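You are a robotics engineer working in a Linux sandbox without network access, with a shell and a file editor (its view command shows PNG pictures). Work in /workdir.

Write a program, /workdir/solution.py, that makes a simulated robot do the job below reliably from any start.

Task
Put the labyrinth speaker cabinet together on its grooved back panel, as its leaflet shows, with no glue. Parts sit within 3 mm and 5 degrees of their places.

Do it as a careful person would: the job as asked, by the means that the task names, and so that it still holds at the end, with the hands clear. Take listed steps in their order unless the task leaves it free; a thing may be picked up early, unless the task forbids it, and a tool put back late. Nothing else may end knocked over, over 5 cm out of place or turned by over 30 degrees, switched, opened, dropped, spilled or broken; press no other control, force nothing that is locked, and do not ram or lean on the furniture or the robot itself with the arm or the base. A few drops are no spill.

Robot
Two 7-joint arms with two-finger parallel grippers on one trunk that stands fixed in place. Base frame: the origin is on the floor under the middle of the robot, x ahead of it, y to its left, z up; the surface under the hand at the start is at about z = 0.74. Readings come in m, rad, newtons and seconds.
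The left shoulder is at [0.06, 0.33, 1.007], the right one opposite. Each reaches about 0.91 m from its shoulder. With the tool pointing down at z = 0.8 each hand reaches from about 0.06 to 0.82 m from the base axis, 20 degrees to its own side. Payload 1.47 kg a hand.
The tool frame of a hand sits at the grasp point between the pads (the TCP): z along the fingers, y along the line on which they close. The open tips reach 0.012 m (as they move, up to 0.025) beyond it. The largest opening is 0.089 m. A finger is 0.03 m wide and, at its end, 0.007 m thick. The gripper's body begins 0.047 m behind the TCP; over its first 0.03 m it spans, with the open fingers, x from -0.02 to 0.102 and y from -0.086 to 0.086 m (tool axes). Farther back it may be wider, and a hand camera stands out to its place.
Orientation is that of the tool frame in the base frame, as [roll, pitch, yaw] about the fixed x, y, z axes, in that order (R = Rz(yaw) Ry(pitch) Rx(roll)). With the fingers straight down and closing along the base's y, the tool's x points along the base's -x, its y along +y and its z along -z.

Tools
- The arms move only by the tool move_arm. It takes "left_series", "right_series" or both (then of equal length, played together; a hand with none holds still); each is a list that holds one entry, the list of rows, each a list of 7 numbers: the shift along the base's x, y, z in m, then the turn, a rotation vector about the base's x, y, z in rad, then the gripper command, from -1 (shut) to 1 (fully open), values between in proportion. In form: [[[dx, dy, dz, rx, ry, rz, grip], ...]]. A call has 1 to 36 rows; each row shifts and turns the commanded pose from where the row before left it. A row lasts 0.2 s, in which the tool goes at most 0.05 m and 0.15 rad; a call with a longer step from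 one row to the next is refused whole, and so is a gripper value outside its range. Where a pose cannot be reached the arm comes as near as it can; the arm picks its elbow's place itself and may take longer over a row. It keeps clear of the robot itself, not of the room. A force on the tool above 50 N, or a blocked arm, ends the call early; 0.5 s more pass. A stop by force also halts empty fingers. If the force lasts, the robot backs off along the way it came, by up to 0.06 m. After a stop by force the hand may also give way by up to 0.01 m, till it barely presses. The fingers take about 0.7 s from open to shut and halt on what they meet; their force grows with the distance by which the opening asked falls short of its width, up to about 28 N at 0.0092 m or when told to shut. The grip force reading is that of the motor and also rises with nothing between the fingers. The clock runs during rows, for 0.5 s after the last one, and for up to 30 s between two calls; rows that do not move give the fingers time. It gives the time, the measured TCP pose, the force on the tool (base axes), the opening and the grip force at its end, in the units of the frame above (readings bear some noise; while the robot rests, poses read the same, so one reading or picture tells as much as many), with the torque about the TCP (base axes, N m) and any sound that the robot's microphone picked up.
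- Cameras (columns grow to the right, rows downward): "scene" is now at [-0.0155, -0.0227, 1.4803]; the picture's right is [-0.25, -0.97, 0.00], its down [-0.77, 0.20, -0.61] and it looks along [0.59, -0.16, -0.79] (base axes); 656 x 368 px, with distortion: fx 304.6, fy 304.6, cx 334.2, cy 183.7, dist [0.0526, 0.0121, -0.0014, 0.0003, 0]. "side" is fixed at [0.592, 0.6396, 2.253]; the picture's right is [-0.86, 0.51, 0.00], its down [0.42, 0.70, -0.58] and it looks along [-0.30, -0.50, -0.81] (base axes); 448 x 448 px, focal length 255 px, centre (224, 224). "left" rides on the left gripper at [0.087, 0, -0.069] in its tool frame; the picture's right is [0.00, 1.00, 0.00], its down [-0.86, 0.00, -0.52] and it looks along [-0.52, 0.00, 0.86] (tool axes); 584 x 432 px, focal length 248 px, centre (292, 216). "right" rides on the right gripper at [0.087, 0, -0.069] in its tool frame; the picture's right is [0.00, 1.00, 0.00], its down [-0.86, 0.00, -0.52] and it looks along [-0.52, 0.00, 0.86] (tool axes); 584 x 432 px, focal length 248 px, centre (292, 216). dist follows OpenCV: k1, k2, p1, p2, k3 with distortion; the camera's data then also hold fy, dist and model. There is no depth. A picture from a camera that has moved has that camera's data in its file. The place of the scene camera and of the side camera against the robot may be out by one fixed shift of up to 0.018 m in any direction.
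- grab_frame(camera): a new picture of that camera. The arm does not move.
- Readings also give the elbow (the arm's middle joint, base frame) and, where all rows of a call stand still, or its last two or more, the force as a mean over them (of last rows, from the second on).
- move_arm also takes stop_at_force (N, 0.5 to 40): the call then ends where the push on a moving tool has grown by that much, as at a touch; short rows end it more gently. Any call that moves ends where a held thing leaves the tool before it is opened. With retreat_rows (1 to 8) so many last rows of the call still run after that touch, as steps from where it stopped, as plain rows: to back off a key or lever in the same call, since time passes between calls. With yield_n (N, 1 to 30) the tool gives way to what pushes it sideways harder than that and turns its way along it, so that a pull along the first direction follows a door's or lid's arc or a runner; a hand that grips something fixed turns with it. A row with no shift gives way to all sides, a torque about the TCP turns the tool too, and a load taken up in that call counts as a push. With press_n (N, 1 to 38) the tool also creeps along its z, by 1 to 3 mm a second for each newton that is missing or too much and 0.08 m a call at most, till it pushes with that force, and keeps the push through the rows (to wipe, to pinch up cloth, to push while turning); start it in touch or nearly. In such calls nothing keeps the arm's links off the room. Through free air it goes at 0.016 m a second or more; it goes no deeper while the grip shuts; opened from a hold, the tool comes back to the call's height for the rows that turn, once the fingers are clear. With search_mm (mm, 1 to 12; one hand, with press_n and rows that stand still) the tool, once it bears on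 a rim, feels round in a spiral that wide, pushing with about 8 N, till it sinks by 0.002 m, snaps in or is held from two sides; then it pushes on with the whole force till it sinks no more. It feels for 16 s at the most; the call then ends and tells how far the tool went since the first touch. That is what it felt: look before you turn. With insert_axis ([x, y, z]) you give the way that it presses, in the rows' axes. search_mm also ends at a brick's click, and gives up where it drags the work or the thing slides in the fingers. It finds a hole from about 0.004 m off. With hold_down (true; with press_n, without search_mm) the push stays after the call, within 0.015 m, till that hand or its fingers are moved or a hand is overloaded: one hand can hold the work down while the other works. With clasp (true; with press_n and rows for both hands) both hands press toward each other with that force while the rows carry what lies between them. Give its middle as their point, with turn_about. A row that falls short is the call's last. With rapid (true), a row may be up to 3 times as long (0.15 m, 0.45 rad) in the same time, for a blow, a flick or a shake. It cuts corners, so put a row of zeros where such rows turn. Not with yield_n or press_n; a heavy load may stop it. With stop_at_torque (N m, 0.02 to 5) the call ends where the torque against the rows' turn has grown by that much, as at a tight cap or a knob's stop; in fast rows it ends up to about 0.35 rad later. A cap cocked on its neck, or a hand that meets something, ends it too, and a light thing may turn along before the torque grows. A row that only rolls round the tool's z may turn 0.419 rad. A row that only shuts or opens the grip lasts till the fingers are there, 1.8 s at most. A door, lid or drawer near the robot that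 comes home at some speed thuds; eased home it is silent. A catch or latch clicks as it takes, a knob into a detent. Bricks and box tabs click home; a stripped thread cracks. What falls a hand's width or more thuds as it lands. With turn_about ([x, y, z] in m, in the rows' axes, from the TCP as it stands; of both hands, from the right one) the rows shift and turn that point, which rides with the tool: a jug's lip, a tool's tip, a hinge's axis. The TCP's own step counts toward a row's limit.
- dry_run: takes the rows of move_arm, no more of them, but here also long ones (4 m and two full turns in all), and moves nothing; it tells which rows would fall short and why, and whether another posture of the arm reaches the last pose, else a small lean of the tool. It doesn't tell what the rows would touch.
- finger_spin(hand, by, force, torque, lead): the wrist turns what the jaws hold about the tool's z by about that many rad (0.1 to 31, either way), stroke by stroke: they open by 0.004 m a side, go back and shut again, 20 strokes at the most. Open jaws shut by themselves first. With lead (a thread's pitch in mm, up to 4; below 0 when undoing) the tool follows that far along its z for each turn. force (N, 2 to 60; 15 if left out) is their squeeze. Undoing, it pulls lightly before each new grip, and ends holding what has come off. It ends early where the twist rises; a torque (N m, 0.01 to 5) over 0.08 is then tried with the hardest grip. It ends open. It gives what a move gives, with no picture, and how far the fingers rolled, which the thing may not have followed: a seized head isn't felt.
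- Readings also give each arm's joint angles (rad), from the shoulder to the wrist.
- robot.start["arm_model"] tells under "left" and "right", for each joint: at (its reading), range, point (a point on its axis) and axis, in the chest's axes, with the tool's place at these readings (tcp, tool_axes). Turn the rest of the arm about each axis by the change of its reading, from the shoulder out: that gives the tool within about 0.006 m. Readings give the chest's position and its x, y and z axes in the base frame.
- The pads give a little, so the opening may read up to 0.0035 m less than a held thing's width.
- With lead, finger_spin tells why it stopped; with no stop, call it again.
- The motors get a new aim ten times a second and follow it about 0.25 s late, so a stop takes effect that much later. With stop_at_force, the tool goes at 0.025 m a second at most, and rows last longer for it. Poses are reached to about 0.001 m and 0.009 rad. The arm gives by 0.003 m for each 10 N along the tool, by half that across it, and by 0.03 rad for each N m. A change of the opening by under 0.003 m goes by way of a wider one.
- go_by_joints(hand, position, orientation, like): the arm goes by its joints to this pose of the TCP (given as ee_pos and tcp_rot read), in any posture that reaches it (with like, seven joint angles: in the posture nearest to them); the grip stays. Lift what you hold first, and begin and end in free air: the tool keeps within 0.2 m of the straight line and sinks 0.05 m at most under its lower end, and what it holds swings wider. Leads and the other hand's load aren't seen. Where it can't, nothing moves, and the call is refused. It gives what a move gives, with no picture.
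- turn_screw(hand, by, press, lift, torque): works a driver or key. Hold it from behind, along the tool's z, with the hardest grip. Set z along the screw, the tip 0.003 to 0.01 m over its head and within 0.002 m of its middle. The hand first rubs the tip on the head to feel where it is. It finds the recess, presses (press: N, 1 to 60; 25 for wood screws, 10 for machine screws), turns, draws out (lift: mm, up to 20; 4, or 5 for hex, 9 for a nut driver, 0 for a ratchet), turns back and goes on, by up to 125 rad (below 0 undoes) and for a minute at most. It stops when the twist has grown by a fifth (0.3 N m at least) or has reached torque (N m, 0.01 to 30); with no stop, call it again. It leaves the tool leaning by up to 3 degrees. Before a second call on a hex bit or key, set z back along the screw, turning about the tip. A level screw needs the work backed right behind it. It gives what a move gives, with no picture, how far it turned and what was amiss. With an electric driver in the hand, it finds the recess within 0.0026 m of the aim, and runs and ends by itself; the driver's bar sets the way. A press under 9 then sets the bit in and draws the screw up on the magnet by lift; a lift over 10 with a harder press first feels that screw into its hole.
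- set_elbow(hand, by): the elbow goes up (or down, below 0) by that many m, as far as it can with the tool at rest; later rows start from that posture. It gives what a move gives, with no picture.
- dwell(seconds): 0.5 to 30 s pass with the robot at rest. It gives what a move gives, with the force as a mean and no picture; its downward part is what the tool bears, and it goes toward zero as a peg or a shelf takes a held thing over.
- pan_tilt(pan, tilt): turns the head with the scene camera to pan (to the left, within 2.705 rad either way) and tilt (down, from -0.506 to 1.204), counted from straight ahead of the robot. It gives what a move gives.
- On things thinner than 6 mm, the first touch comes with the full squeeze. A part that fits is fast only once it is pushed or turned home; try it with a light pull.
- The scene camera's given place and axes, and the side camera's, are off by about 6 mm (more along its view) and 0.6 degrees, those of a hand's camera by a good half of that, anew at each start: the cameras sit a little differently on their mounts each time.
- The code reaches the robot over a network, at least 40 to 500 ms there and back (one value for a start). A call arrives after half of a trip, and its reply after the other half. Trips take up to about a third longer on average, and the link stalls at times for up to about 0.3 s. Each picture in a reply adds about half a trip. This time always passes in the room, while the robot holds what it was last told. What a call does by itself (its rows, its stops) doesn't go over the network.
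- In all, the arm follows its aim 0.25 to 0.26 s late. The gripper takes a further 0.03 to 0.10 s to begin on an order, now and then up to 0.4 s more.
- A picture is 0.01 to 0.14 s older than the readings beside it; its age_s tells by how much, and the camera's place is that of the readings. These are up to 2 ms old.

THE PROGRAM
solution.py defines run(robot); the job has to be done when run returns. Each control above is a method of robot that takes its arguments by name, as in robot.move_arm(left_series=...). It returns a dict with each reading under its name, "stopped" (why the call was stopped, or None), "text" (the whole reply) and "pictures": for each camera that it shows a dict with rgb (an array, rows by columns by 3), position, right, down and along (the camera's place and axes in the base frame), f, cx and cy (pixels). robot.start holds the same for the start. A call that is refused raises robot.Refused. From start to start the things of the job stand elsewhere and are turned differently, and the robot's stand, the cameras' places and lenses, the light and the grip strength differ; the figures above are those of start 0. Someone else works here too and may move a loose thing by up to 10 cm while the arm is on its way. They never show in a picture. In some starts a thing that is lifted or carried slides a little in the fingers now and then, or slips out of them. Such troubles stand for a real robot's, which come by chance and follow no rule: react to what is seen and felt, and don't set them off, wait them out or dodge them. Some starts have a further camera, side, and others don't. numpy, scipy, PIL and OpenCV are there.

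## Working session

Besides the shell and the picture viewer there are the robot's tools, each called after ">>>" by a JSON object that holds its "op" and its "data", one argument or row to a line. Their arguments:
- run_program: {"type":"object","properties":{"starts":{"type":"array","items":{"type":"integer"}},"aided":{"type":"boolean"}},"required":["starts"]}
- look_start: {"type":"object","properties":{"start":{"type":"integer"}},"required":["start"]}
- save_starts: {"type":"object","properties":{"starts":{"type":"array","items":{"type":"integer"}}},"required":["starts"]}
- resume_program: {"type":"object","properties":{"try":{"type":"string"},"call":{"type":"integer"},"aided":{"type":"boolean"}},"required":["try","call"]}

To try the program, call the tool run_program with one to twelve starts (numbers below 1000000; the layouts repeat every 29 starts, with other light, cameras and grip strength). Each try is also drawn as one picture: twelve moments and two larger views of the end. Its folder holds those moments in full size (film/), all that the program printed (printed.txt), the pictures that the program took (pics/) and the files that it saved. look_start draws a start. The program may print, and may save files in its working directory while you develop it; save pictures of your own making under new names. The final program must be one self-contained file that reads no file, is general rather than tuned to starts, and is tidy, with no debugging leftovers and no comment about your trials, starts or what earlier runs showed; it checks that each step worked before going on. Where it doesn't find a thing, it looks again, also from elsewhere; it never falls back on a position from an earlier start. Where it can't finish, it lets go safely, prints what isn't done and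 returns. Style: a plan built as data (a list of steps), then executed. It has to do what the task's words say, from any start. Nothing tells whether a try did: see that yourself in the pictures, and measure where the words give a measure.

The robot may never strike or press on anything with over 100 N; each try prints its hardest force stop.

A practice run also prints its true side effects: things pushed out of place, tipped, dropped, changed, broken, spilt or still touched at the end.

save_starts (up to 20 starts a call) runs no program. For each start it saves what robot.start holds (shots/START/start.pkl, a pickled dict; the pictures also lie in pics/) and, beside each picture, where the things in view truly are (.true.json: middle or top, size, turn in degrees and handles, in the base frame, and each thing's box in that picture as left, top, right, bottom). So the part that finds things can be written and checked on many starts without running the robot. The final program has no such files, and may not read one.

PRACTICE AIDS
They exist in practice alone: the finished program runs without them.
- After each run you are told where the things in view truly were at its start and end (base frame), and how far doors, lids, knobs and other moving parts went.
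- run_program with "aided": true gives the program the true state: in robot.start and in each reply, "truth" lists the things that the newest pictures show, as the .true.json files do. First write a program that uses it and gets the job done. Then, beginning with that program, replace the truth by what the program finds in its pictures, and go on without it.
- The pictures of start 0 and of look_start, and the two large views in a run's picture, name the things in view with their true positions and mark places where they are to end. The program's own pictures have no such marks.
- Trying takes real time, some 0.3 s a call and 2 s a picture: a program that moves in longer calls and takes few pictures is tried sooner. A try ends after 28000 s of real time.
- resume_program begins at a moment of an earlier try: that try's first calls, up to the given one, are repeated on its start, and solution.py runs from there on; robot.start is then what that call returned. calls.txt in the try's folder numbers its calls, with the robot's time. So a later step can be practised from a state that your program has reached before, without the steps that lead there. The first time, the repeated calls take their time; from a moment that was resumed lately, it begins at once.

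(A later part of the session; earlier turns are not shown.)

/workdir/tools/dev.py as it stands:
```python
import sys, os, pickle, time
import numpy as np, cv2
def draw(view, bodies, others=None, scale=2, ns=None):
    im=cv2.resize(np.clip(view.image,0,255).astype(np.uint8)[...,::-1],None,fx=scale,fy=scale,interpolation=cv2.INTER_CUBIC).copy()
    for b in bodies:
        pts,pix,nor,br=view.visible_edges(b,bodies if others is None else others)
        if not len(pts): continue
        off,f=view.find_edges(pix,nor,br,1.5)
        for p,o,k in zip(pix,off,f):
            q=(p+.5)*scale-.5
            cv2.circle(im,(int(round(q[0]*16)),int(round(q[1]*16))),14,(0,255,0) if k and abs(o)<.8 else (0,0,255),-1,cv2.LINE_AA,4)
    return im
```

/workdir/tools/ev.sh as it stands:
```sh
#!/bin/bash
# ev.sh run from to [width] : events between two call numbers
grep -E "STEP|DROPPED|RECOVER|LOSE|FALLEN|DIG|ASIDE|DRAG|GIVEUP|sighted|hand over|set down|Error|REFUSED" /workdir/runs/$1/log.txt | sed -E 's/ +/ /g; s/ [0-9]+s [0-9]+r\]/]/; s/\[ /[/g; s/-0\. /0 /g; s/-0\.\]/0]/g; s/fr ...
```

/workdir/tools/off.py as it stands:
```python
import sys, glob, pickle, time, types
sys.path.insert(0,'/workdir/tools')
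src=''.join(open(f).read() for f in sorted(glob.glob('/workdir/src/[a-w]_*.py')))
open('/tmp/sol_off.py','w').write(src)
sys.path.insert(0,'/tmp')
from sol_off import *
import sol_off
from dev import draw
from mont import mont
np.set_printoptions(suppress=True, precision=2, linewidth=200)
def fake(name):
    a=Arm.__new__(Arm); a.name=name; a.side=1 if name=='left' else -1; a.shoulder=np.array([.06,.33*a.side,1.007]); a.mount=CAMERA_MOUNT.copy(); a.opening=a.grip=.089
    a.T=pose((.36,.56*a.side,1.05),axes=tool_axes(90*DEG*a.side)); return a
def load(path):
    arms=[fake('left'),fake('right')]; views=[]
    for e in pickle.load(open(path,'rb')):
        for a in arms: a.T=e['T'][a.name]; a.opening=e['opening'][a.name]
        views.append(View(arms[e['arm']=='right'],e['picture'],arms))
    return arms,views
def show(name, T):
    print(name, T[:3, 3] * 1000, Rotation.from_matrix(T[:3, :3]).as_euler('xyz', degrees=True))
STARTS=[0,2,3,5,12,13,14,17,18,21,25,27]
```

```bash
cd /workdir && cat exp/trace.py exp/drop.py exp/drop.json; tools/ev.sh 030_start49
```

```text
# ================= development tracing (not part of the final program)
import sys, time, pickle, traceback, os, json, warnings; warnings.simplefilter("ignore")
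sys.path.insert(0, '/workdir/tools')
from dev import draw
np.set_printoptions(suppress=True, precision=1, linewidth=220)
LOG = open('log.txt', 'w', buffering=1)
STATE = dict(calls=0, t=0.0, pic=0, bench=None, t0=time.time())
SHAPES = {s.name: s for s in (PANEL, BAFFLE, DIVIDER, SHORT_WALL, LONG_WALL, DAMPER, DOWEL, BLOCK, RACK, REST, MOUTH)}


def log(*a):
    print(f"[{STATE['calls']:4d} {STATE['t']:5.0f}s {time.time() - STATE['t0']:4.0f}r]", *a, file=LOG)


def fmt(T):
    return f"{T[:3, 3] * 1000} {Rotation.from_matrix(T[:3, :3]).as_euler('xyz', degrees=True)}"


class Proxy:
    def __init__(self, robot):
        self._r = robot; self.start = robot.start; self.Refused = robot.Refused

    def __getattr__(self, name):
        def call(**k):
            STATE['calls'] += 1
            try: r = getattr(self._r, name)(**k)
            except self.Refused as e:
                STATE['calls'] -= 1; log('   REFUSED', name, str(e)[:250]); raise
            STATE['t'] = r.get('time_s', STATE['t'])
            if name == 'dry_run':
                if 'fall short' in r['text']: log('   dry:', r['text'][:260].replace('\n', ' '))
            elif name != 'grab_frame':
                extra = [l[:150] for l in r['text'].split('\n') if not l.startswith(('left_', 'right_', 'time_s', 'chest', 'head', 'left joints', 'right joints'))]
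                opts = {a: b for a, b in k.items() if a in ('press_n', 'stop_at_force', 'search_mm')}
                hand = k.get('hand') or ('left' if 'left_series' in k else 'right')
                if extra or name == 'go_by_joints' or 'press_n' in k:
                    b = STATE['bench']; arm = b.arms[hand == 'right']; b.report(r)
                    rel = fmt(inverse(STATE['fitting'].seat()) @ arm.load.where()) if arm.load and STATE.get('fitting') else fmt(arm.T)
                    log('   ', name, hand, opts, rel, 'F', arm.force, 'op', round(arm.opening * 1e3, 1), [e[:70] for e in extra], arm.joints if name != 'move_arm' else '')
            if 'truth' in r: STATE['truth'] = r['truth']
            return r
        return call


def dump_state(b):
    def ref(c): return None if c is None else c.name if isinstance(c, Arm) else b.bodies.index(c) if c in b.bodies else None
    return dict(bodies=[(x.shape.name, x.T.copy(), ref(x.carrier)) for x in b.bodies], clutter=None if b.clutter is None else b.clutter.depth,
                arms={a.name: dict(mount=a.mount.copy(), cast=a.cast, T=a.T.copy(), opening=a.opening, grip=a.grip, joints=a.joints) for a in b.arms})


def load_state(b, d):
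    b.bodies = [Body(SHAPES[n], T) for n, T, _ in d['bodies']]
    for x, (_, _, c) in zip(b.bodies, d['bodies']):
        x.carrier = None if c is None else b.arms[c == 'right'] if isinstance(c, str) else b.bodies[c]
    b.missing = []
    for x in b.bodies:
        if x.carrier and x.carrier.shape is PANEL: x.play = Dropping.play if x.shape is DAMPER else SEATED
        elif x.carrier and x.shape is DOWEL: x.play = SEATED
    b.panel = next((x for x in b.bodies if x.shape is PANEL), None)
    if d['clutter'] is not None:
        b.clutter = Clutter.__new__(Clutter); b.clutter.depth = d['clutter']
    for a in b.arms:
        e = d['arms'][a.name]; a.mount, a.cast, a.grip = e['mount'], e['cast'], e['grip']


def wrap_method(cls, name, before=None, after=None):
    f = getattr(cls, name)
    def g(self, *a, **k):
        if before: before(self, *a, **k)
        r = f(self, *a, **k)
        if after: after(self, r, *a, **k)
        return r
    setattr(cls, name, g)


def _pic(self, view, arm):
    STATE['pic'] += 1; view.n = STATE['pic']
    os.makedirs('v', exist_ok=True)
    d = dump_state(self); d['clutter'] = None
    d.update(arm=arm.name, tools=view.tools, f=view.focal, centre=view.centre, calls=STATE['calls'], truth=STATE.get('truth'))
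    pickle.dump(d, open(f'v/{view.n:03d}.pkl', 'wb'))
    cv2.imwrite(f'v/{view.n:03d}.png', view.image.astype(np.uint8)[..., ::-1])


_fit = fit
def fit(body, views, others, play=ON_TABLE, reaches=(6, 4, 3, 2, 1.5, 1.5), calibrate=()):
    before = body.T.copy()
    r = _fit(body, views, others, play, reaches, calibrate)
    s, t = gap(before, body.T)
    if len(reaches) > 1 and not STATE.get('quiet'):
        log(f'  fit {body.shape.name} v{[v.n for v in views]} r{reaches[0]} sup {r.support:.2f}/{r.count} moved {s * 1000} {t / DEG}', '' if body.carrier else '-> ' + fmt(body.T))
    return r


wrap_method(Bench, '__init__', after=lambda self, r, *a: STATE.update(bench=self))
wrap_method(Bench, 'picture', after=_pic)
wrap_method(Bench, 'calibrate', after=lambda self, r: [log('  mount', a.name, fmt(inverse(CAMERA_MOUNT) @ a.mount)) for a in self.arms])
wrap_method(Bench, 'pick', before=lambda self, p, arm, g, s: log(f' pick {p.shape.name} {arm.name} at', fmt(p.where()), 'grasp', fmt(g.T), 'spare', round(float(arm.spare_reach(p.where() @ s @ g.T)), 3), 'wrist', round(float(arm.wrist_angle(p.where() @ s @ g.T)), 2)))
wrap_method(Bench, 'close_on', after=lambda self, r, arm, p, g: log('  holds', round(arm.opening * 1e3, 1), 'F', arm.force, 'q', arm.joints))
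wrap_method(Planner, 'choose_move', after=lambda self, r: log(' move', r[0], r[2] if r[0] == 'enter' else fmt(r[2]) if r[0] == 'set down' else fmt(r[2][1]), 'value', round(float(self.value[self.part.carrier][-1]), 1)))
wrap_method(Fitting, '__init__', after=lambda self, r, *a: STATE.update(fitting=self))
for _c in (Dropping, Tilting):
    wrap_method(_c, 'put', after=lambda self, r, e: log('  leave', fmt(self.offset()), 'q', self.arm.joints))
for _c in (Fitting, Pegging, Capping):
    wrap_method(_c, 'check', after=lambda self, r: log('  SEATED', fmt(inverse(self.step.seat) @ self.part.T)))
wrap_method(Pegging, 'descend', after=lambda self, r, T: log('  dowel in hand', fmt(self.part.T), 'hole', (self.place - self.step.seat)[:2, 3] * 1e3))

def nearest_truth(p):
    key = p.shape.name.split()[0]
    ts = STATE.get('truth') or []
    ts = ts.get('things', []) if isinstance(ts, dict) else ts
    ts = [t for t in ts if key in t['name'] and 'block' not in t['name']]
    if not ts: return ''
    t = min(ts, key=lambda t: np.linalg.norm(t['centre'] - p.where()[:3, 3]))
    return f"TRUE {np.array(t['centre']) * 1e3} yaw {t.get('yaw')} tilt {t.get('tilt')}"


def quietly(name, after):
    f = getattr(Bench, name)
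    def g(self, *a, **k):
        STATE['quiet'] = True; T = a[0].T.copy() if isinstance(a[0], Body) else None; r = 'raised'; t = time.time()
        try:
            r = f(self, *a, **k); return r
        finally:
            STATE['quiet'] = False; after(self, r, T, time.time() - t, *a)
    setattr(Bench, name, g)
quietly('check_hold', lambda self, r, T, t, p, views: log(f'  hold {p.shape.name} v{[v.n for v in views]} moved', gap(T, p.T)[0] * 1e3, gap(T, p.T)[1] / DEG, r or '', f'sup {_fit(replace(p), views, [b for b in self.bodies if b is not p], IN_HAND * 1e-3, (1.5,)).support:.2f}'))
for _n in ('search_fallen', 'search_dowel'): quietly(_n, lambda self, r, T, t, p, views, area: log(f'  FALLEN {p.shape.name} v{[v.n for v in views]} from', fmt(T), '->', r and fmt(p.T), f'{t:.0f}s', r and r != 'raised' and ('free' if p.play is FREE else 'flat', round(float((rate(DOWEL, p.where()[None], [Sight(v, self.bodies) for v in views], 0)[0] if p.shape is DOWEL else _fit(replace(p), views, [b for b in self.bodies if b is not p], SEATED * 1e-2, (1.5,)).support)), 2)), nearest_truth(p)))
_audit = Bench.audit
def audit(self, views, point, *a):
    STATE['quiet'] = True
    try: _audit(self, views, point, *a)
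    finally: STATE['quiet'] = False
    rs = []
    for b in self.bodies:
        if not isinstance(b.carrier, Arm):
            T = b.T; rs.append((b, _fit(b, views, self.bodies, SEATED, (3, 2, 1.5)))); b.T = T
    log('  audit', [v.n for v in views], ' '.join(f'{b.shape.name[:3]}{r.support:.2f}/{r.count}' for b, r in rs if r.count > 15))
Bench.audit = audit
wrap_method(Bench, 'sight_dowel', after=lambda self, r, p, vs: log('  sighted', [v.n for v in vs], r, fmt(p.T), rate(DOWEL, p.T[None], [Sight(v, [b for b in self.bodies if b is not p]) for v in vs], 0) * 10, nearest_truth(p)))
wrap_method(Bench, 'recover', before=lambda self, t: log('RECOVER', type(t).__name__, t))
wrap_method(Bench, 'lose', before=lambda self, b: log('  LOSE', b.shape.name, fmt(b.where())))
wrap_method(Planner, 'in_the_way', after=lambda self, r: log('  DIG', [(b.shape.name, (b.where()[:3, 3] * 1e3).round().tolist()) for b in r]))
wrap_method(Bench, 'drag', before=lambda self, p, arm, tool, shift: log('  DRAG', p.shape.name, arm.name, fmt(tool), shift * 1e3))
wrap_method(Bench, 'put_aside', before=lambda self, p, *a: log('  ASIDE', p.shape.name))
_carry_out = carry_out
def carry_out(bench, step):
    log('STEP', step.name); STATE['fitting'] = None
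    pickle.dump(dump_state(bench), open(f'state_{STATE["calls"]:04d}_{PLAN.index(step)}.pkl', 'wb'))
    return _carry_out(bench, step)


_assemble0 = assemble
def assemble(bench):
    try: return _assemble0(bench)
    except Trouble: raise
    except Exception:
        log('Error', traceback.format_exc()); raise


_run = run
def run(robot):
    try:
        if os.path.exists('/workdir/exp/resume.txt') and robot.start['time_s'] > 0:
            path = open('/workdir/exp/resume.txt').read().strip()
            d = pickle.load(open(path, 'rb'))
            STATE['calls'], first = map(int, os.path.basename(path)[6:-4].split('_'))
            Bench.find_kit = lambda self: load_state(self, d)
        _run(Proxy(robot))
    except BaseException:
        log(traceback.format_exc())
        print(traceback.format_exc()[-300:])
    log('END')
    pickle.dump(dump_state(STATE['bench']), open(f'state_{STATE["calls"]:04d}_{len(PLAN)}.pkl', 'wb'))




# ================= injected drops (development only)
import zlib
DROP = dict(due=None, seen=set(), rng=None, skip=set(), chance=json.load(open('/workdir/exp/drop.json')))
MOST_SETBACKS = DROP['chance'].get('setbacks', 5)


def _arm_drop(self, r, arm, part, grasp):
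    step = STATE.get('step')
    if step not in DROP['seen']:
        DROP['seen'].add(step)
        if DROP['rng'].random() < DROP['chance'][part.shape.name]:
            DROP['due'] = DROP['rng'].uniform(*DROP['chance']['delay']); DROP['rows'] = 0; DROP['part'] = part
            log(f'  (drop due after {DROP["due"]:.1f}s of carrying)')
wrap_method(Bench, 'close_on', after=_arm_drop)


class Dropper:
    def __init__(self, robot):
        self._r = robot; self.start = robot.start; self.Refused = robot.Refused
        DROP['rng'] = np.random.default_rng(zlib.crc32(robot.start['pictures']['left']['rgb'].tobytes()) + DROP['chance'].get('seed', 0))

    def __getattr__(self, name):
        return getattr(self._r, name)

    def move_arm(self, **k):
        hand = 'left' if 'left_series' in k else 'right'; key = hand + '_series'; rows = k[key][0]
        arm = STATE['bench'].arms[hand == 'right']
        if DROP['due'] is None or arm.load is not DROP['part'] or 'press_n' in k or rows[0][6] > -0.99:
            if DROP['due'] is not None and not DROP['part'].in_hand(): DROP['due'] = None
            return self._r.move_arm(**k)
        n = int(DROP['due'] / 0.2) + 3 - DROP['rows']
        DROP['rows'] += len(rows)
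        if n >= min(len(rows), 33):
            return self._r.move_arm(**k)
        DROP['due'] = None; n = max(n, 0)
        g = min(2 * (arm.grasp.width + 0.008) / WIDEST - 1, 1)
        out = rows[:n] + [r[:6] + [g] for r in (rows[n:] + [[0.0] * 7] * 2)[:2]]
        self._r.move_arm(**{key: [out]})
        STATE['calls'] += 1
        r = self._r.move_arm(**{key: [[[0.0] * 6 + [-1.0]] * 4]})
        r['stopped'] = 'the held thing left the tool'
        STATE['bench'].report(r)
        log('  DROPPED', arm.load.shape.name, fmt(arm.load.where()), 'in panel', (inverse(STATE['bench'].panel.T) @ arm.load.where())[:3, 3] * 1e3)
        return r


_carry_out2 = carry_out
def carry_out(bench, step):
    STATE['step'] = step
    return _carry_out2(bench, step)

_undone = undone
def undone(bench):
    return [s for s in _undone(bench) if s not in DROP['skip']]

_assemble = assemble
def assemble(bench):
    import copy
    while True:
        try:
            return _assemble(bench)
        except Trouble as t:
            step = (undone(bench) or [None])[0]
            log('GIVEUP', step and step.name, t)
            pickle.dump(dump_state(bench), open(f'giveup_{STATE["calls"]:04d}_{PLAN.index(step) if step else 14}.pkl', 'wb'))
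            if step is None or step.shape in (LONG_WALL, BAFFLE) or len(DROP['skip']) > 2 or bench.panel not in bench.bodies: raise
            DROP['skip'].add(step); bench.missing = []
            if step.shape is DOWEL: DROP['skip'].add(PLAN[-1])
            bench.clear_hands()
            if t.body in bench.bodies and t.body.shape is step.shape:
                t.body.pass_to(None); t.body.shape = copy.copy(t.body.shape); t.body.sightings = ()

_run2 = run
def run(robot):
    _run2(Dropper(robot))
{"divider":0.4,"damper":0.5,"short wall":0.5,"long wall":0.5,"dowel":0.6,"baffle":0.8,"delay":[0.2,6.5],"setbacks":8}
[112] STEP third divider
[129] DROPPED divider [430.8 -105.8 801.2] [-11.8 0.3 -20.1] in panel [57.1 -20.6 53.7]
[136] Trouble the divider is not where it was
[148] LOSE divider [430.7 -110.9 779. ] [0. 0. -20.2]
[157] FALLEN divider v[34, 35, 36] -> [431.1 -108. 779. ] [-6. -1.4 -19.7] 6s ('free', 0.9) TRUE [430. -108. 779.] yaw -20.0 tilt 6
[255] STEP first short wall
[269] DROPPED short wall [616.9 155.5 861. ] [-1.1 -1. -70.7] in panel [-251.8 63.5 113.5]
[269] Astray the short wall has left the fingers
[278] FALLEN short wall v[54, 55, 56] -> [632.4 167.2 778.6] [-0.1 0.2 -76.8] 3s ('free', 0.95) TRUE [632. 167. 778.] yaw -77.0 tilt 0
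[331] STEP first long wall
[344] DROPPED long wall [394.3 -31.9 862.8] [-12.2 1. 69.6] in panel [1.3 -80.6 115.3]
[351] Trouble the long wall does not sit in its place
[381] Trouble the long wall does not sit in its place
[462] STEP first dowel
[478] DROPPED dowel [437.3 47.8 841.2] [0.1 -16.1 -110.8] in panel [-87.3 -68.5 93.7]
[485] Astray the dowel is not in its hole
[505] sighted [95, 96, 97] True [406.4 91.2 743. ] [60.8 -90. 0. ] [10.5] TRUE [406. 91. 743.] yaw 150.0 tilt 90
[505] FALLEN dowel v[92, 93, 94] -> [406.4 91.2 743. ] [60.8 -90. 0. ] 13s ('flat', 1.05) TRUE [406. 91. 743.] yaw 150.0 tilt 90
[508] sighted [98] True [406.6 91. 743. ] [-120.3 -90. 0. ] [10.5] TRUE [406. 91. 743.] yaw 150.0 tilt 90
[516] move hand over [360. 115. 909.2] [0. 44.9 -90. ] value 15.3
[556] STEP second dowel
[567] Astray the dowel has left the fingers
[585] sighted [108, 109, 110] True [641.8 -282.6 743. ] [14.4 -90. 0. ] [10.5] TRUE [641. -283. 743.] yaw -74.0 tilt 90
[585] FALLEN dowel v[105, 106, 107] -> [641.8 -282.6 743. ] [14.4 -90. 0. ] 13s ('flat', 1.05) TRUE [641. -283. 743.] yaw -74.0 tilt 90
[588] sighted [111] True [641. -283.2 743. ] [-163.7 -90. 0. ] [10.5] TRUE [641. -283. 743.] yaw -74.0 tilt 90
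[599] move hand over [357.8 124. 909.1] [45. 0. -151.4] value 15.5
[639] STEP third dowel
[659] DROPPED dowel [505. -164.9 838.6] [0.2 16. -110.8] in panel [88.1 69.5 91.1]
[666] Astray the dowel is not in its hole
[684] sighted [122, 123, 124] True [506.4 -190.2 770. ] [0. 0. -1.3] [5.3] TRUE [376. -114. 808.] yaw 86.0 tilt 0
[684] FALLEN dowel v[119, 120, 121] -> [506.4 -190.2 770. ] [0. 0. -1.3] 12s ('flat', -0.24) TRUE [376. -114. 808.] yaw 86.0 tilt 0
[684] Blocked the dowel is hemmed in
[684] DIG [('long wall', [536.0, -82.0, 779.0])]
[684] ASIDE long wall
[703] ASIDE dowel
[706] sighted [127] True [507.2 -185.4 770. ] [0. 0. 115.7] [5.1] TRUE [376. -114. 808.] yaw 86.0 tilt 0
[712] sighted [129] True [503.1 -193.4 770. ] [0. 0. -173.4] [9.6] TRUE [728. -339. 764.] yaw -75.0 tilt 0
[715] Blocked the dowel is hemmed in
[715] DIG [('short wall', [433.0, -161.0, 779.0])]
[715] ASIDE short wall
[731] ASIDE dowel
[736] sighted [133] True [499.2 -182.5 770. ] [0. 0. 179.4] [5.3] TRUE [376. -114. 808.] yaw 86.0 tilt 0
[742] sighted [135] False [499.2 -182.5 770. ] [0. 0. 179.4] [2.8] TRUE [376. -114. 808.] yaw 86.0 tilt 0
[742] Astray the dowel is not where it was
[760] sighted [139, 140, 141] False [446.9 -264. 783. ] [68.5 -90. 0. ] [-2.6] TRUE [376. -114. 808.] yaw 86.0 tilt 0
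[770] sighted [142, 143, 144] False [565. -286.4 783. ] [118.9 -90. 0. ] [-2.6] TRUE [728. -339. 764.] yaw -75.0 tilt 0
[780] sighted [145, 146, 147] False [485.5 -250.1 785.1] [-55.8 -30.8 -1. ] [-2.6] TRUE [376. -114. 808.] yaw 86.0 tilt 0
[789] sighted [148, 149, 150] False [444.1 -266.4 790.8] [18.9 45.9 42. ] [-2.6] TRUE [728. -339. 764.] yaw -75.0 tilt 0
[798] sighted [151, 152, 153] False [402.8 -150.7 769.3] [-0.8 20.5 22.3] [-2.5] TRUE [376. -114. 808.] yaw 86.0 tilt 0
[798] FALLEN dowel v[136, 137, 138] -> None 67s None TRUE [376. -114. 808.] yaw 86.0 tilt 0
[816] sighted [157, 158, 159] True [365.7 -145.9 770. ] [0. 0. -3.8] [4.5] TRUE [376. -114. 808.] yaw 86.0 tilt 0
[816] FALLEN dowel v[154, 155, 156] -> [365.7 -145.9 770. ] [0. 0. -3.8] 10s ('flat', -0.25) TRUE [376. -114. 808.] yaw 86.0 tilt 0
[816] STEP second short wall
[816] ASIDE dowel
[816] Blocked the dowel is hemmed in
[816] DIG [('long wall', [406.0, -34.0, 779.0])]
[816] ASIDE long wall
[836] ASIDE dowel
[839] sighted [162] True [371.6 -136.4 770. ] [0. 0. 170.5] [4.4] TRUE [606. 360. 799.] yaw -135.0 tilt 180
[845] sighted [164] False [371.6 -136.4 770. ] [0. 0. 170.5] [2.3] TRUE [606. 360. 799.] yaw -135.0 tilt 180
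[845] Astray the dowel is not where it was
[866] sighted [168, 169, 170] False [457.7 -125.9 758. ] [160.7 -90. 0. ] [0.5] 
[875] sighted [171, 172, 173] False [373.2 -132.6 770. ] [0. 0. 0.5] [-2.7] 
[884] sighted [174, 175, 176] False [433.9 -269.1 783. ] [26.4 -90. 0. ] [-2.6] TRUE [728. -339. 764.] yaw -75.0 tilt 0
[893] sighted [177, 178, 179] False [503.3 -90.1 798.4] [-66.6 -66. 47.4] [-0.9] 
[902] sighted [180, 181, 182] False [486.4 -27.8 816. ] [-140.7 -3.2 -34.1] [-2.8] 
[911] sighted [183, 184, 185] False [420.2 -266.5 793.7] [162.2 -34.4 -44.3] [-2.8] 
[911] FALLEN dowel v[165, 166, 167] -> None 71s None 
[929] sighted [189, 190, 191] False [454. -123.9 758. ] [159.9 -90. 0. ] [0.8] 
[938] sighted [192, 193, 194] False [424.5 -113.5 758. ] [160.8 -90. 0. ] [1.3] 
[947] sighted [195, 196, 197] False [484.8 -178.6 758. ] [160.4 -90. 0. ] [-2.7] 
[956] sighted [198, 199, 200] False [503. -91.3 798.7] [-69.4 60.1 92.6] [-2.6] 
[965] sighted [201, 202, 203] False [430.5 -67.7 811.1] [171.6 -30.6 33. ] [-2.7] 
[974] sighted [204, 205, 206] False [420.2 -267.8 792. ] [39.4 -7.6 -154.3] [-2.8] TRUE [728. -339. 764.] yaw -75.0 tilt 0
[974] FALLEN dowel v[186, 187, 188] -> None 81s None TRUE [728. -339. 764.] yaw -75.0 tilt 0
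[1008] sighted [213, 214, 215] False [765.4 175.5 763. ] [103.7 -90. 0. ] [2.1] TRUE [728. -339. 764.] yaw -75.0 tilt 0
[1020] sighted [216, 217, 218] True [627.5 -272.1 755. ] [0. 0. 2.3] [5.9] TRUE [728. -339. 764.] yaw -75.0 tilt 0
[1020] FALLEN dowel v[207, 208, 209, 210, 211, 212] -> [627.5 -272.1 755. ] [0. 0. 2.3] 41s ('flat', 0.38) TRUE [728. -339. 764.] yaw -75.0 tilt 0
[1185] STEP third dowel
[1191] sighted [240] True [629.3 -272.6 755. ] [0. 0. 172.6] [10.4] TRUE [728. -339. 764.] yaw -75.0 tilt 0
[1197] sighted [242] True [628.8 -272.7 755. ] [0. 0. 174.1] [10.3] TRUE [378. -113. 808.] yaw 25.0 tilt 180
[1207] Trouble the dowel does not come between the fingers
[1207] LOSE dowel [628.8 -272.7 755. ] [0. 0. 174.1]
[1227] sighted [247, 248, 249] False [735.2 -352.5 763. ] [19.8 -90. 0. ] [-0.7] TRUE [728. -339. 764.] yaw -75.0 tilt 0
[1236] sighted [250, 251, 252] False [509.9 -237.1 783. ] [28.9 -90. 0. ] [-2.6] TRUE [378. -113. 808.] yaw 25.0 tilt 180
[1246] sighted [253, 254, 255] False [544.3 -231.2 783. ] [100.2 -90. 0. ] [-2.6] TRUE [378. -113. 808.] yaw 25.0 tilt 180
[1255] sighted [256, 257, 258] False [737.2 -355.3 758.1] [85.2 -21.4 -67.5] [-2.5] TRUE [728. -339. 764.] yaw -75.0 tilt 0
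[1265] sighted [259, 260, 261] False [721.5 -335.8 790.3] [14.4 -18.3 -57.4] [-2.6] TRUE [728. -339. 764.] yaw -75.0 tilt 0
[1274] sighted [262, 263, 264] True [724.1 -301.4 775.5] [178.4 -18.1 -153.9] [4.4] TRUE [728. -339. 764.] yaw -75.0 tilt 0
[1274] FALLEN dowel v[244, 245, 246] -> [724.1 -301.4 775.5] [178.4 -18.1 -153.9] 87s ('free', -0.26) TRUE [728. -339. 764.] yaw -75.0 tilt 0
[1277] sighted [265, 262, 263] True [724.5 -302.1 774.3] [-0.8 -20.9 -165. ] [4.7] TRUE [728. -339. 764.] yaw -75.0 tilt 0
[1283] sighted [267, 262, 263] True [724.5 -302.1 774.3] [-0.8 -20.9 -165. ] [4.5] TRUE [728. -339. 764.] yaw -75.0 tilt 0
[1295] Trouble the dowel does not come between the fingers
[1295] LOSE dowel [724.5 -302.1 774.3] [-0.8 -20.9 -165. ]
[1315] sighted [272, 273, 274] False [729. -294.4 775. ] [0. 0. 4.8] [-2.] TRUE [728. -339. 764.] yaw -75.0 tilt 0
[1324] sighted [275, 276, 277] False [712. -228.4 763. ] [106.4 -90. 0. ] [-0.3] TRUE [546. -269. 743.] yaw -119.0 tilt 90
[1333] sighted [278, 279, 280] False [827.8 -258.9 755. ] [0. 0. -2.4] [-2.5] TRUE [728. -339. 764.] yaw -75.0 tilt 0
[1342] sighted [281, 282, 283] False [733.2 -333.7 788.2] [-156. 12.3 100.8] [-2.5] TRUE [728. -339. 764.] yaw -75.0 tilt 0
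[1351] sighted [284, 285, 286] False [602.1 -434.7 786.6] [-112.9 18. 66.9] [-2.7] TRUE [728. -339. 764.] yaw -75.0 tilt 0
[1360] sighted [287, 288, 289] False [682.6 -225.8 767.9] [10.6 33.4 -1.7] [-0.9] TRUE [546. -269. 743.] yaw -119.0 tilt 90
[1360] FALLEN dowel v[269, 270, 271] -> None 87s None TRUE [546. -269. 743.] yaw -119.0 tilt 90
[1379] sighted [293, 294, 295] False [730.6 -298.6 775. ] [0. 0. 26.2] [-0.6] TRUE [728. -339. 764.] yaw -75.0 tilt 0
[1388] sighted [296, 297, 298] True [712.3 -225.6 763. ] [107.1 -90. 0. ] [4.8] TRUE [728. -339. 764.] yaw -75.0 tilt 0
[1388] FALLEN dowel v[290, 291, 292] -> [712.3 -225.6 763. ] [107.1 -90. 0. ] 27s ('flat', 0.08) TRUE [728. -339. 764.] yaw -75.0 tilt 0
[1391] sighted [299] False [712.3 -225.6 763. ] [-72.9 -90. 0. ] [-2.6] TRUE [546. -269. 743.] yaw -119.0 tilt 90
[1391] Astray the dowel is not where it was
[1409] sighted [303, 304, 305] False [733.4 -342.7 763. ] [99.8 -90. 0. ] [-2.5] TRUE [728. -339. 764.] yaw -75.0 tilt 0
[1418] sighted [306, 307, 308] False [819.8 -125.7 755. ] [0. 0. -15.7] [-2.5] TRUE [546. -269. 743.] yaw -119.0 tilt 90
[1427] sighted [309, 310, 311] False [702.6 -236.2 775. ] [0. 0. 0.7] [-2.7] TRUE [728. -339. 764.] yaw -75.0 tilt 0
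[1436] sighted [312, 313, 314] False [723.8 -353. 768.7] [-6.6 42.2 106. ] [-2.4] TRUE [728. -339. 764.] yaw -75.0 tilt 0
[1445] sighted [315, 316, 317] False [716.6 -296. 778.1] [-7.8 -21.3 -44.8] [-2.6] TRUE [728. -339. 764.] yaw -75.0 tilt 0
[1454] sighted [318, 319, 320] False [725.5 -331.7 792.3] [-170.7 -7.7 -159.8] [-2.5] TRUE [728. -339. 764.] yaw -75.0 tilt 0
[1454] FALLEN dowel v[300, 301, 302] -> None 78s None TRUE [728. -339. 764.] yaw -75.0 tilt 0
[1472] sighted [324, 325, 326] False [728.7 -354. 763. ] [13.2 -90. 0. ] [-2.5] TRUE [728. -339. 764.] yaw -75.0 tilt 0
[1481] sighted [327, 328, 329] False [820. -122.6 755. ] [0. 0. 12.5] [-2.5] TRUE [728. -339. 764.] yaw -75.0 tilt 0
[1490] sighted [330, 331, 332] False [711.8 -227.8 763. ] [106.5 -90. 0. ] [0.9] TRUE [546. -269. 743.] yaw -119.0 tilt 90
[1499] sighted [333, 334, 335] False [728.2 -358.9 758.1] [90.5 -6.8 -79.6] [-2.6] TRUE [728. -339. 764.] yaw -75.0 tilt 0
[1508] sighted [336, 337, 338] False [726.7 -332.4 782.3] [-12.7 -6.5 -2.9] [-2.6] TRUE [728. -339. 764.] yaw -75.0 tilt 0
[1517] sighted [339, 340, 341] False [717.5 -297.4 774.3] [-8.9 -19.7 -43.4] [-1.8] TRUE [728. -339. 764.] yaw -75.0 tilt 0
[1517] FALLEN dowel v[321, 322, 323] -> None 101s None TRUE [728. -339. 764.] yaw -75.0 tilt 0
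[1550] sighted [348, 349, 350] False [765.3 176.1 763. ] [104. -90. 0.] [2.] TRUE [728. -339. 764.] yaw -75.0 tilt 0
[1561] sighted [351, 352, 353] True [628.1 -272.2 755. ] [0. 0. -5.3] [6.5] TRUE [728. -339. 764.] yaw -75.0 tilt 0
[1561] FALLEN dowel v[342, 343, 344, 345, 346, 347] -> [628.1 -272.2 755. ] [0. 0. -5.3] 48s ('flat', 0.39) TRUE [728. -339. 764.] yaw -75.0 tilt 0
[1564] sighted [354] True [629.2 -272. 755. ] [0. 0. -164.7] [10.4] TRUE [728. -339. 764.] yaw -75.0 tilt 0
[1570] sighted [356] True [629.1 -272.3 755. ] [0. 0. -176.1] [10.3] TRUE [728. -339. 764.] yaw -75.0 tilt 0
[1576] sighted [358] True [629.3 -272.6 755. ] [0. 0. -177.9] [10.4] TRUE [728. -339. 764.] yaw -75.0 tilt 0
[1585] Trouble the dowel does not come between the fingers
[1585] LOSE dowel [629.3 -272.6 755. ] [0. 0. -177.9]
[1605] sighted [363, 364, 365] False [735.2 -352.6 763. ] [21.5 -90. 0. ] [-2.5] TRUE [728. -339. 764.] yaw -75.0 tilt 0
[1615] sighted [366, 367, 368] False [564.4 -395.1 783. ] [121.2 -90. 0. ] [-2.6] TRUE [728. -339. 764.] yaw -75.0 tilt 0
[1624] sighted [369, 370, 371] False [511.3 -237.3 783. ] [19.3 -90. 0. ] [-2.5] TRUE [378. -113. 808.] yaw 25.0 tilt 180
[1633] sighted [372, 373, 374] True [738.3 -350.5 757.9] [89.4 32.1 -41. ] [4.3] TRUE [728. -339. 764.] yaw -75.0 tilt 0
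[1633] FALLEN dowel v[360, 361, 362] -> [738.3 -350.5 757.9] [89.4 32.1 -41. ] 72s ('free', 0.37) TRUE [728. -339. 764.] yaw -75.0 tilt 0
[1633] Blocked the dowel is hemmed in
[1633] DRAG dowel right [738.8 -351.3 788.7] [165. -13.4 46.8] [-4.7 -24.6 0. ]
[1637] LOSE dowel [738.3 -350.5 757.9] [89.4 32.1 -41. ]
[1638] NoneType None
[1658] sighted [378, 379, 380] False [699.9 -328.8 755. ] [0. 0. -2.2] [0.8] TRUE [724. -365. 764.] yaw -75.0 tilt 0
[1667] sighted [381, 382, 383] False [822.7 -331.5 755. ] [0. 0. 6.1] [-2.5] TRUE [724. -365. 764.] yaw -75.0 tilt 0
[1676] sighted [384, 385, 386] False [742.5 -376.4 755. ] [0. 0. -19.3] [2.4] TRUE [724. -365. 764.] yaw -75.0 tilt 0
[1685] sighted [387, 388, 389] True [734.7 -345.2 774.6] [3.6 -29.3 52.2] [5.] TRUE [724. -365. 764.] yaw -75.0 tilt 0
[1685] FALLEN dowel v[375, 376, 377] -> [734.7 -345.2 774.6] [3.6 -29.3 52.2] 51s ('free', 0.07) TRUE [724. -365. 764.] yaw -75.0 tilt 0
[1685] LOSE dowel block [713.9 -287.4 750. ] [0. 0 -74.8]
[1697] sighted [393, 387, 388] False [734.7 -345.2 774.6] [-3.6 29.3 -127.8] [-2.5] TRUE [724. -365. 764.] yaw -75.0 tilt 0
[1697] GIVEUP third dowel the dowel is not where it was
[1699] STEP fourth dowel
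[1710] DROPPED dowel [649.7 -304.2 859.4] [-1.8 -2.1 104.3] in panel [169.7 252.2 111.9]
[1710] Astray the dowel has left the fingers
[1728] sighted [398, 399, 400] True [656.7 -336.1 755. ] [0. 0. 25.] [10.3] TRUE [658. -336. 755.] yaw -59.0 tilt 0
[1728] FALLEN dowel v[395, 396, 397] -> [656.7 -336.1 755. ] [0. 0. 25.] 19s ('flat', 0.97) TRUE [658. -336. 755.] yaw -59.0 tilt 0
[1728] LOSE dowel [734.7 -345.2 774.6] [-3.6 29.3 -127.8]
[1740] sighted [404] True [659.6 -335.8 755. ] [0. 0. -159.6] [10.5] TRUE [658. -336. 755.] yaw -59.0 tilt 0
```

```bash
cd /workdir && for r in 46 47 48; do echo == $r; tools/ev.sh 030_start$r 0 99999 150; done
```

```text
== 46
[55] STEP first divider
[73] Trouble the divider is not where it was
[82] LOSE divider [634.8 4. 779. ] [0. 0 -89.5]
[92] FALLEN divider v[23, 24, 25] -> [638.6 15.6 785. ] [0. 0. -77.3] 8s ('flat', 0.88) TRUE [639. 15. 785.] yaw 103.0 tilt 0
[181] STEP first damper
[195] DROPPED damper [609.4 -13.1 853.7] [-0.1 -0.1 -179.8] in panel [-12. -2.1 106.2]
[202] Trouble the damper is not where it was
[211] LOSE damper [610.3 -15.2 778. ] [0. 0. -179.7]
[220] FALLEN damper v[47, 48, 49] -> None 2s None TRUE [610. -50. 778.] yaw -180.0 tilt 90
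[229] FALLEN damper v[50, 51, 52] -> None 2s None TRUE [610. -50. 778.] yaw -180.0 tilt 90
[251] FALLEN damper v[53, 54, 55, 56, 57, 58] -> None 7s None TRUE [610. -50. 778.] yaw -180.0 tilt 90
[273] FALLEN damper v[59, 60, 61, 62, 63, 64] -> None 6s None TRUE [610. -50. 778.] yaw -180.0 tilt 90
[295] FALLEN damper v[65, 66, 67, 68, 69, 70] -> None 9s None TRUE [610. -50. 778.] yaw -180.0 tilt 90
[304] FALLEN damper v[71, 72, 73] -> None 2s None TRUE [610. -50. 778.] yaw -180.0 tilt 90
[314] FALLEN damper v[74, 75, 76] -> None 2s None TRUE [610. -50. 778.] yaw -180.0 tilt 90
[314] ASIDE baffle
[339] FALLEN damper v[79, 80, 81] -> None 1s None TRUE [610. -50. 778.] yaw -180.0 tilt 90
[339] Trouble the damper is nowhere to be seen
[348] FALLEN damper v[82, 83, 84] -> [609.8 -50. 778. ] [-90. 0 -1.2] 2s ('flat', 0.94) TRUE [610. -50. 778.] yaw -180.0 tilt 90
[376] STEP second damper
[386] move set down [390. 0. 763.] [0. 0. 0.] value 7.7
[541] STEP first dowel
[554] DROPPED dowel [664.7 -222.2 845.6] [-0.2 0.1 100.6] in panel [-65.3 207.3 98.1]
[554] Astray the dowel has left the fingers
[563] FALLEN dowel v[118, 119, 120] -> [-54. 0. 14.] [0. 0. 0.] 0s ('flat', -0.26) TRUE [654. -228. 763.] yaw -64.0 tilt 90
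[575] Trouble the dowel does not come between the fingers
[575] LOSE dowel [664.1 -221.7 764. ] [0. 0 -109.3]
[595] sighted [125, 126, 127] False [694.5 -337.3 763. ] [40.8 -90. 0. ] [-2.4] TRUE [687. -326. 764.] yaw -82.0 tilt 0
[604] sighted [128, 129, 130] True [653.1 -225.1 763. ] [32.1 -90. 0. ] [4.8] TRUE [654. -225. 763.] yaw -63.0 tilt 90
[604] FALLEN dowel v[122, 123, 124] -> [653.1 -225.1 763. ] [32.1 -90. 0. ] 18s ('flat', 0.23) TRUE [654. -225. 763.] yaw -63.0 tilt 90
[607] sighted [131] True [652.4 -225.3 763. ] [22.5 -90. 0. ] [6.9] TRUE [654. -225. 763.] yaw -63.0 tilt 90
[613] sighted [133] True [651.8 -225.4 763. ] [21.3 -90. 0. ] [6.9] TRUE [654. -225. 763.] yaw -63.0 tilt 90
[624] move hand over [390. 4.7 909.3] [45.1 0. -180. ] value 16.2
[631] Astray the dowel has moved in the fingers
[660] sighted [140, 141, 142] True [570.2 -185.9 743. ] [90. -90. 0.] [10.5] TRUE [570. -186. 743.] yaw -180.0 tilt 90
[660] FALLEN dowel v[137, 138, 139] -> [570.2 -185.9 743. ] [90. -90. 0.] 9s ('flat', 1.05) TRUE [570. -186. 743.] yaw -180.0 tilt 90
[663] sighted [143] True [571. -185.6 743. ] [89. -90. 0.] [10.5] TRUE [570. -186. 743.] yaw -180.0 tilt 90
[674] move hand over [390. 4.8 909. ] [0. -44.9 -90. ] value 16.2
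[713] STEP second dowel
[728] DROPPED dowel [671.2 -248. 780.2] [0.1 0 -110. ] in panel [-71.3 233. 32.7]
[728] Astray the dowel has left the fingers
[739] FALLEN dowel v[150, 151, 152] -> [-18. 0. 14.] [0. 0. 0.] 0s ('flat', -0.26) TRUE [670. -248. 764.] yaw -75.0 tilt 7
[806] STEP fourth dowel
[821] DROPPED dowel [681.8 -84.9 839.8] [-0.2 16. -179.9] in panel [-83. 69.8 92.3]
[828] Astray the dowel is not in its hole
[846] sighted [164, 165, 166] True [681.1 -54.2 758. ] [6.9 -90. 0. ] [7.6] TRUE [682. -54. 758.] yaw 97.0 tilt 90
[846] FALLEN dowel v[161, 162, 163] -> [681.1 -54.2 758. ] [6.9 -90. 0. ] 10s ('flat', 0.62) TRUE [682. -54. 758.] yaw 97.0 tilt 90
[846] Blocked the dowel is hemmed in
[846] DRAG dowel right [672.1 -55.3 785. ] [180. 0. 90.] [-3. 24.8 0. ]
[850] LOSE dowel [681.1 -54.2 758. ] [6.9 -90. 0. ]
[851] NoneType None
[871] sighted [170, 171, 172] True [680.7 -41.9 758. ] [6.3 -90. 0. ] [7.8] TRUE [681. -42. 758.] yaw -84.0 tilt 90
[871] FALLEN dowel v[167, 168, 169] -> [680.7 -41.9 758. ] [6.3 -90. 0. ] 10s ('flat', 0.58) TRUE [681. -42. 758.] yaw -84.0 tilt 90
[874] sighted [173] True [679.4 -42.5 758. ] [9.5 -90. 0. ] [8.8] TRUE [681. -42. 758.] yaw -84.0 tilt 90
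[885] move set down [390. 0. 743.] [0 90. 0.] value 26.1
[897] sighted [175] True [392.5 0.7 743. ] [179.8 -90. 0. ] [10.5] TRUE [392. 1. 743.] yaw -90.0 tilt 90
[907] move hand over [387.6 -4.3 909.4] [45. 0 -28.6] value 15.9
[947] STEP baffle
[977] DROPPED baffle [594.6 -17.1 849.5] [0.3 10.1 -179.6] in panel [4.2 1.9 102. ]
== 47
[56] STEP first divider
[69] DROPPED divider [569.9 -115.1 864. ] [-7.7 4. -142.1] in panel [55.8 -2.9 116.5]
[69] Astray the divider has left the fingers
[78] FALLEN divider v[18, 19, 20] -> [538.7 -11. 752.8] [-97. 5.5 51.2] 8s ('free', 0.93) TRUE [539. -10. 752.] yaw -129.0 tilt 97
[88] move hand over [449.2 34.4 903.8] [-45. 0. -180.] value 14.9
[160] STEP third divider
[174] DROPPED divider [572.2 -8.3 863.1] [7.4 3.3 165.7] in panel [162.2 -24.7 115.6]
[174] Astray the divider has left the fingers
[185] FALLEN divider v[34, 35, 36] -> [586.9 -22.1 755.1] [-81.5 8.2 144.5] 5s ('free', 0.93) TRUE [587. -22. 754.] yaw -36.0 tilt 82
[197] Trouble the divider does not come between the fingers
[211] LOSE divider [586.9 -22. 754.4] [81.9 -7.8 -35.5]
[220] FALLEN divider v[41, 42, 43] -> [604.4 27.7 744.5] [-90. 0. 140.] 5s ('flat', 0.96) TRUE [604. 28. 744.] yaw -40.0 tilt 90
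[232] move hand over [449. 34.4 903.7] [-45. 0 180.] value 14.9
[321] STEP first short wall
[321] ASIDE baffle
[400] STEP first long wall
[411] DROPPED long wall [653.7 190.5 862.8] [-1.3 0.6 -66.6] in panel [343. -138.2 115.3]
[411] Astray the long wall has left the fingers
[420] FALLEN long wall v[74, 75, 76] -> [655.9 224.4 778.3] [0 -0.2 -65.2] 2s ('free', 0.96) TRUE [656. 225. 778.] yaw -65.0 tilt 0
[506] STEP first dowel
[523] DROPPED dowel [664.8 -230.7 845.6] [-3.6 12.5 80.2] in panel [-72.5 -73.4 98.1]
[530] Astray the dowel is not in its hole
[548] sighted [92, 93, 94] True [668. -188.7 743. ] [102.9 -90. 0. ] [10.5] TRUE [668. -189. 743.] yaw -166.0 tilt 90
[548] FALLEN dowel v[89, 90, 91] -> [668. -188.7 743. ] [102.9 -90. 0. ] 12s ('flat', 1.05) TRUE [668. -189. 743.] yaw -166.0 tilt 90
[551] sighted [95] True [668.4 -189.5 743. ] [-75.8 -90. 0. ] [10.5] TRUE [668. -189. 743.] yaw -166.0 tilt 90
[559] move set down [450. 0. 743.] [0 90. 0.] value 25.3
[572] sighted [97] True [449.7 0.4 743. ] [180. -90. 0.] [10.5] TRUE [450. 1. 743.] yaw -90.0 tilt 90
[580] move hand over [450. -5. 909.4] [0. 45. -90.] value 15.3
[594] Trouble the dowel does not come between the fingers
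[605] move set down [450. 0. 743.] [0 90. 0.] value 24.3
[617] sighted [104] True [440.7 -0.5 743. ] [-179.2 -90. 0. ] [10.5] TRUE [441. 0. 743.] yaw -90.0 tilt 90
[623] sighted [106] True [441.4 -0.9 743. ] [179.8 -90. 0. ] [10.5] TRUE [441. 0. 743.] yaw -90.0 tilt 90
[632] move hand over [450. -4.9 909.4] [0 -44.9 90. ] value 15.3
[675] STEP second dowel
[686] DROPPED dowel [779.3 -231. 780.9] [0. 0. 178.4] in panel [-94.1 -186. 33.4]
[686] Astray the dowel has left the fingers
[697] FALLEN dowel v[113, 114, 115] -> [18. 0. 14.] [0. 0. 0.] 0s ('flat', -0.25) TRUE [780. -230. 764.] yaw -63.0 tilt 0
[730] STEP third dowel
[744] DROPPED dowel [734. -261.8 857.2] [0.3 0.1 -1.7] in panel [-116.1 -135.4 109.7]
[744] Astray the dowel has left the fingers
[762] sighted [123, 124, 125] True [764.5 -272. 743. ] [100.8 -90. 0. ] [10.5] TRUE [764. -270. 743.] yaw 9.0 tilt 90
[762] FALLEN dowel v[120, 121, 122] -> [764.5 -272. 743. ] [100.8 -90. 0. ] 13s ('flat', 1.05) TRUE [764. -270. 743.] yaw 9.0 tilt 90
[765] sighted [126] True [764.3 -270.8 743. ] [101.2 -90. 0. ] [10.5] TRUE [764. -270. 743.] yaw 9.0 tilt 90
[774] move set down [450. 0. 743.] [0 90. 0.] value 25.3
[786] sighted [128] True [448.6 0.4 743. ] [179.9 -90. 0. ] [10.5] TRUE [449. 1. 743.] yaw 89.0 tilt 90
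[795] move hand over [447.7 -4.2 909.2] [45.1 0. -28.6] value 15.4
[834] STEP fourth dowel
[849] DROPPED dowel [813.7 -295.3 857.4] [-0.3 -0.2 28.4] in panel [-163.9 -207.9 109.9]
[849] Astray the dowel has left the fingers
[858] FALLEN dowel v[135, 136, 137] -> [-54. 0. 14.] [0. 0. 0.] 0s ('flat', -0.25) TRUE [814. -294. 764.] yaw -63.0 tilt 0
[887] STEP baffle
[907] DROPPED baffle [577.9 -169.8 881.1] [0.2 10. 100.9] in panel [4.1 0.7 133.6]
== 48
[55] STEP first divider
[66] DROPPED divider [516.7 160.9 793.5] [-0.1 0 109.6] in panel [-91.4 -216.2 46. ]
[66] Astray the divider has left the fingers
[78] FALLEN divider v[18, 19, 20] -> [516.6 161.3 778. ] [0.1 0 -70.3] 4s ('free', 0.96) TRUE [517. 161. 778.] yaw -70.0 tilt 0
[166] STEP first damper
[177] DROPPED damper [564.8 -3.4 853.3] [0.1 -0.4 82.5] in panel [-150.4 -54.2 105.8]
[177] Astray the damper has left the fingers
[188] FALLEN damper v[37, 38, 39] -> [589. 0.7 763.3] [-89.5 -0.2 67. ] 2s ('free', 0.82) TRUE [589. 1. 763.] yaw -114.0 tilt 0
[217] STEP second damper
[229] DROPPED damper [700.4 -45.8 780. ] [0. 0.1 155.2] in panel [-287.5 -18.1 32.5]
[229] Astray the damper has left the fingers
[241] FALLEN damper v[46, 47, 48] -> [700. -45.6 763. ] [0 0 -24.3] 2s ('flat', 0.92) TRUE [700. -46. 763.] yaw -25.0 tilt 0
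[364] STEP second long wall
[377] DROPPED long wall [741.5 241.5 860.1] [-0.1 0 109.7] in panel [-316.1 -306.5 112.6]
[377] Astray the long wall has left the fingers
[386] FALLEN long wall v[70, 71, 72] -> [740.1 249.3 778. ] [0. 0. -70.6] 3s ('free', 0.97) TRUE [740. 249. 778.] yaw -71.0 tilt 0
[460] STEP second dowel
[474] DROPPED dowel [628.8 -204.1 858.6] [1.6 -0.4 -65.6] in panel [-223.6 143.7 111.1]
[474] Astray the dowel has left the fingers
[492] sighted [85, 86, 87] True [640.5 -216.1 755. ] [0. 0. 6.8] [10.5] TRUE [642. -216. 755.] yaw -74.0 tilt 0
[492] FALLEN dowel v[82, 83, 84] -> [640.5 -216.1 755. ] [0. 0. 6.8] 12s ('flat', 0.88) TRUE [642. -216. 755.] yaw -74.0 tilt 0
[495] sighted [88] True [641.1 -216.4 755. ] [0. 0. -177.3] [10.5] TRUE [642. -216. 755.] yaw -74.0 tilt 0
[529] STEP third dowel
[543] DROPPED dowel [701. -197. 837.6] [0.3 -0.1 -125.8] in panel [-295.5 132.7 90.1]
[543] Astray the dowel has left the fingers
[554] FALLEN dowel v[93, 94, 95] -> [18. 0. 14.] [0. 0. 0.] 0s ('flat', 0.13) TRUE [693. -203. 763.] yaw -50.0 tilt 90
[564] Trouble the dowel does not come between the fingers
[564] LOSE dowel [700.4 -196.8 764. ] [0. 0. 83.9]
[584] sighted [100, 101, 102] True [691.8 -204.2 763. ] [35.9 -90. 0. ] [6.3] TRUE [693. -203. 763.] yaw -50.0 tilt 90
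[584] FALLEN dowel v[97, 98, 99] -> [691.8 -204.2 763. ] [35.9 -90. 0. ] 10s ('flat', 0.56) TRUE [693. -203. 763.] yaw -50.0 tilt 90
[587] sighted [103] True [691.3 -204.8 763. ] [-141.7 -90. 0. ] [8.3] TRUE [693. -203. 763.] yaw -50.0 tilt 90
[598] move hand over [417.5 124.7 909.7] [45.1 0. -151.4] value 15.2
[677] STEP baffle
[694] move set down [542.9 -349.8 774. ] [0. 0. 30.] value 8.9
[697] DROPPED baffle [418.6 -337.9 856.4] [-0.2 0. -8.7] in panel [-18.7 287.1 108.9]
[697] Astray the baffle has left the fingers
[706] FALLEN baffle v[116, 117, 118] -> [420.6 -342.5 764.7] [3.8 -6.2 -20.8] 2s ('free', 0.99) TRUE [421. -343. 764.] yaw -21.0 tilt 7
```

```bash
cd /workdir && cat tools/vw.py | head -70; cat exp/dcrop.py; python3 tools/vw.py 030_start49 240r 216r 217r 218r
```

```text
"""vw.py run n1 n2 ... : overlays of logged views (state of the next view, i.e. after the fits)"""
import sys, os; sys.path.insert(0,'/workdir/tools')
from off import *
SHAPES = {s.name: s for s in (PANEL, BAFFLE, DIVIDER, SHORT_WALL, LONG_WALL, DAMPER, DOWEL, BLOCK, RACK, REST)}
def state(run,n,arms=None):
    d=pickle.load(open(f'/workdir/runs/{run}/v/{n:03d}.pkl','rb'))
    arms=arms or [fake('left'),fake('right')]
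    for a in arms:
        e=d['arms'][a.name]; a.mount,a.cast,a.grip,a.T,a.opening=e['mount'],e['cast'],e['grip'],e['T'],e['opening']; a.load=None
    B=[Body(SHAPES[k],T) for k,T,_ in d['bodies']]
    for x,(_,_,c) in zip(B,d['bodies']): x.carrier=None if c is None else arms[c=='right'] if isinstance(c,str) else B[c]
    arm=arms[d['arm']=='right']; C=d['tools'][arm.name]@CAMERA_MOUNT
    p=dict(rgb=cv2.imread(f'/workdir/runs/{run}/v/{n:03d}.png')[...,::-1],f=d['f'],cx=d['centre'][0]+.5,cy=d['centre'][1]+.5,right=C[:3,0],down=C[:3,1],along=C[:3,2])
    v=View(arm,p,arms); v.n=n
    return v,B,arms
if __name__=='__main__':
    ims=[]; run=None
    for a in sys.argv[1:]:
        if 'start' in a: run=a; continue
        raw=a.endswith('r'); v,B,_=state(run,int(a.rstrip('r')))
        ims.append(draw(v,[] if raw else B,scale=1.5 if len(sys.argv)<7 else 1.1))
    mont(ims,'/workdir/view/m0.png',2 if len(sys.argv)<7 else 3)


def bench_of(run, name=None):
    path = sorted(glob.glob(f'/workdir/runs/{run}/state_*.pkl'))[-1] if name is None else f'/workdir/runs/{run}/{name}'
    d=pickle.load(open(path,'rb')); b=Bench.__new__(Bench); b.arms=[fake('left'),fake('right')]
    for a in b.arms:
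        e=d['arms'][a.name]; a.mount,a.cast,a.grip,a.T,a.opening,a.joints=e['mount'],e['cast'],e['grip'],e['T'],e['opening'],e['joints']; a.load=None; a.aim=a.T
    b.bodies=[Body(SHAPES[k],T) for k,T,_ in d['bodies']]
    for x,(_,_,c) in zip(b.bodies,d['bodies']): x.carrier=None if c is None else b.arms[c=='right'] if isinstance(c,str) else b.bodies[c]
    for x in b.bodies:
        if x.carrier and getattr(x.carrier,'shape',0) is PANEL: x.play=Dropping.play if x.shape is DAMPER else SEATED
    b.panel=next(x for x in b.bodies if x.shape is PANEL); b.missing=[]; b.failed_grasps=[]; b.false_finds=[]
    b.clutter=Clutter.__new__(Clutter); b.clutter.depth=d['clutter']
    return b
"""dcrop.py run x y z n... : crops round a point"""
import sys; sys.path.insert(0,'/workdir/tools')
from vw import *
rows=[]
for spec in sys.argv[1:]:
    run,p,ns=spec.split(':'); p=np.array(list(map(float,p.split(','))))*MM; row=[]
    for n in map(int,ns.split(',')):
        v,B,arms=state(run,n); x,y=np.round(v.project(p)).astype(int); r=28
        im=np.pad(v.image,((r,r),(r,r),(0,0)))[y:y+2*r,x:x+2*r]; w=np.pad(v.warmth-v.arm.cast,r)[y:y+2*r,x:x+2*r]
        if im.shape[:2]!=(2*r,2*r): im=np.zeros((2*r,2*r,3)); w=np.zeros((2*r,2*r))
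        row+=[cv2.resize(im[...,::-1].astype(np.uint8),None,fx=5,fy=5,interpolation=cv2.INTER_CUBIC), cv2.resize(np.dstack([np.clip(w*250,0,255)]*3).astype(np.uint8),None,fx=5,fy=5,interpolation=cv2.INTER_CUBIC)]
    rows.append(np.hstack(row))
cv2.imwrite('/workdir/view/z.png',np.vstack(rows))
```

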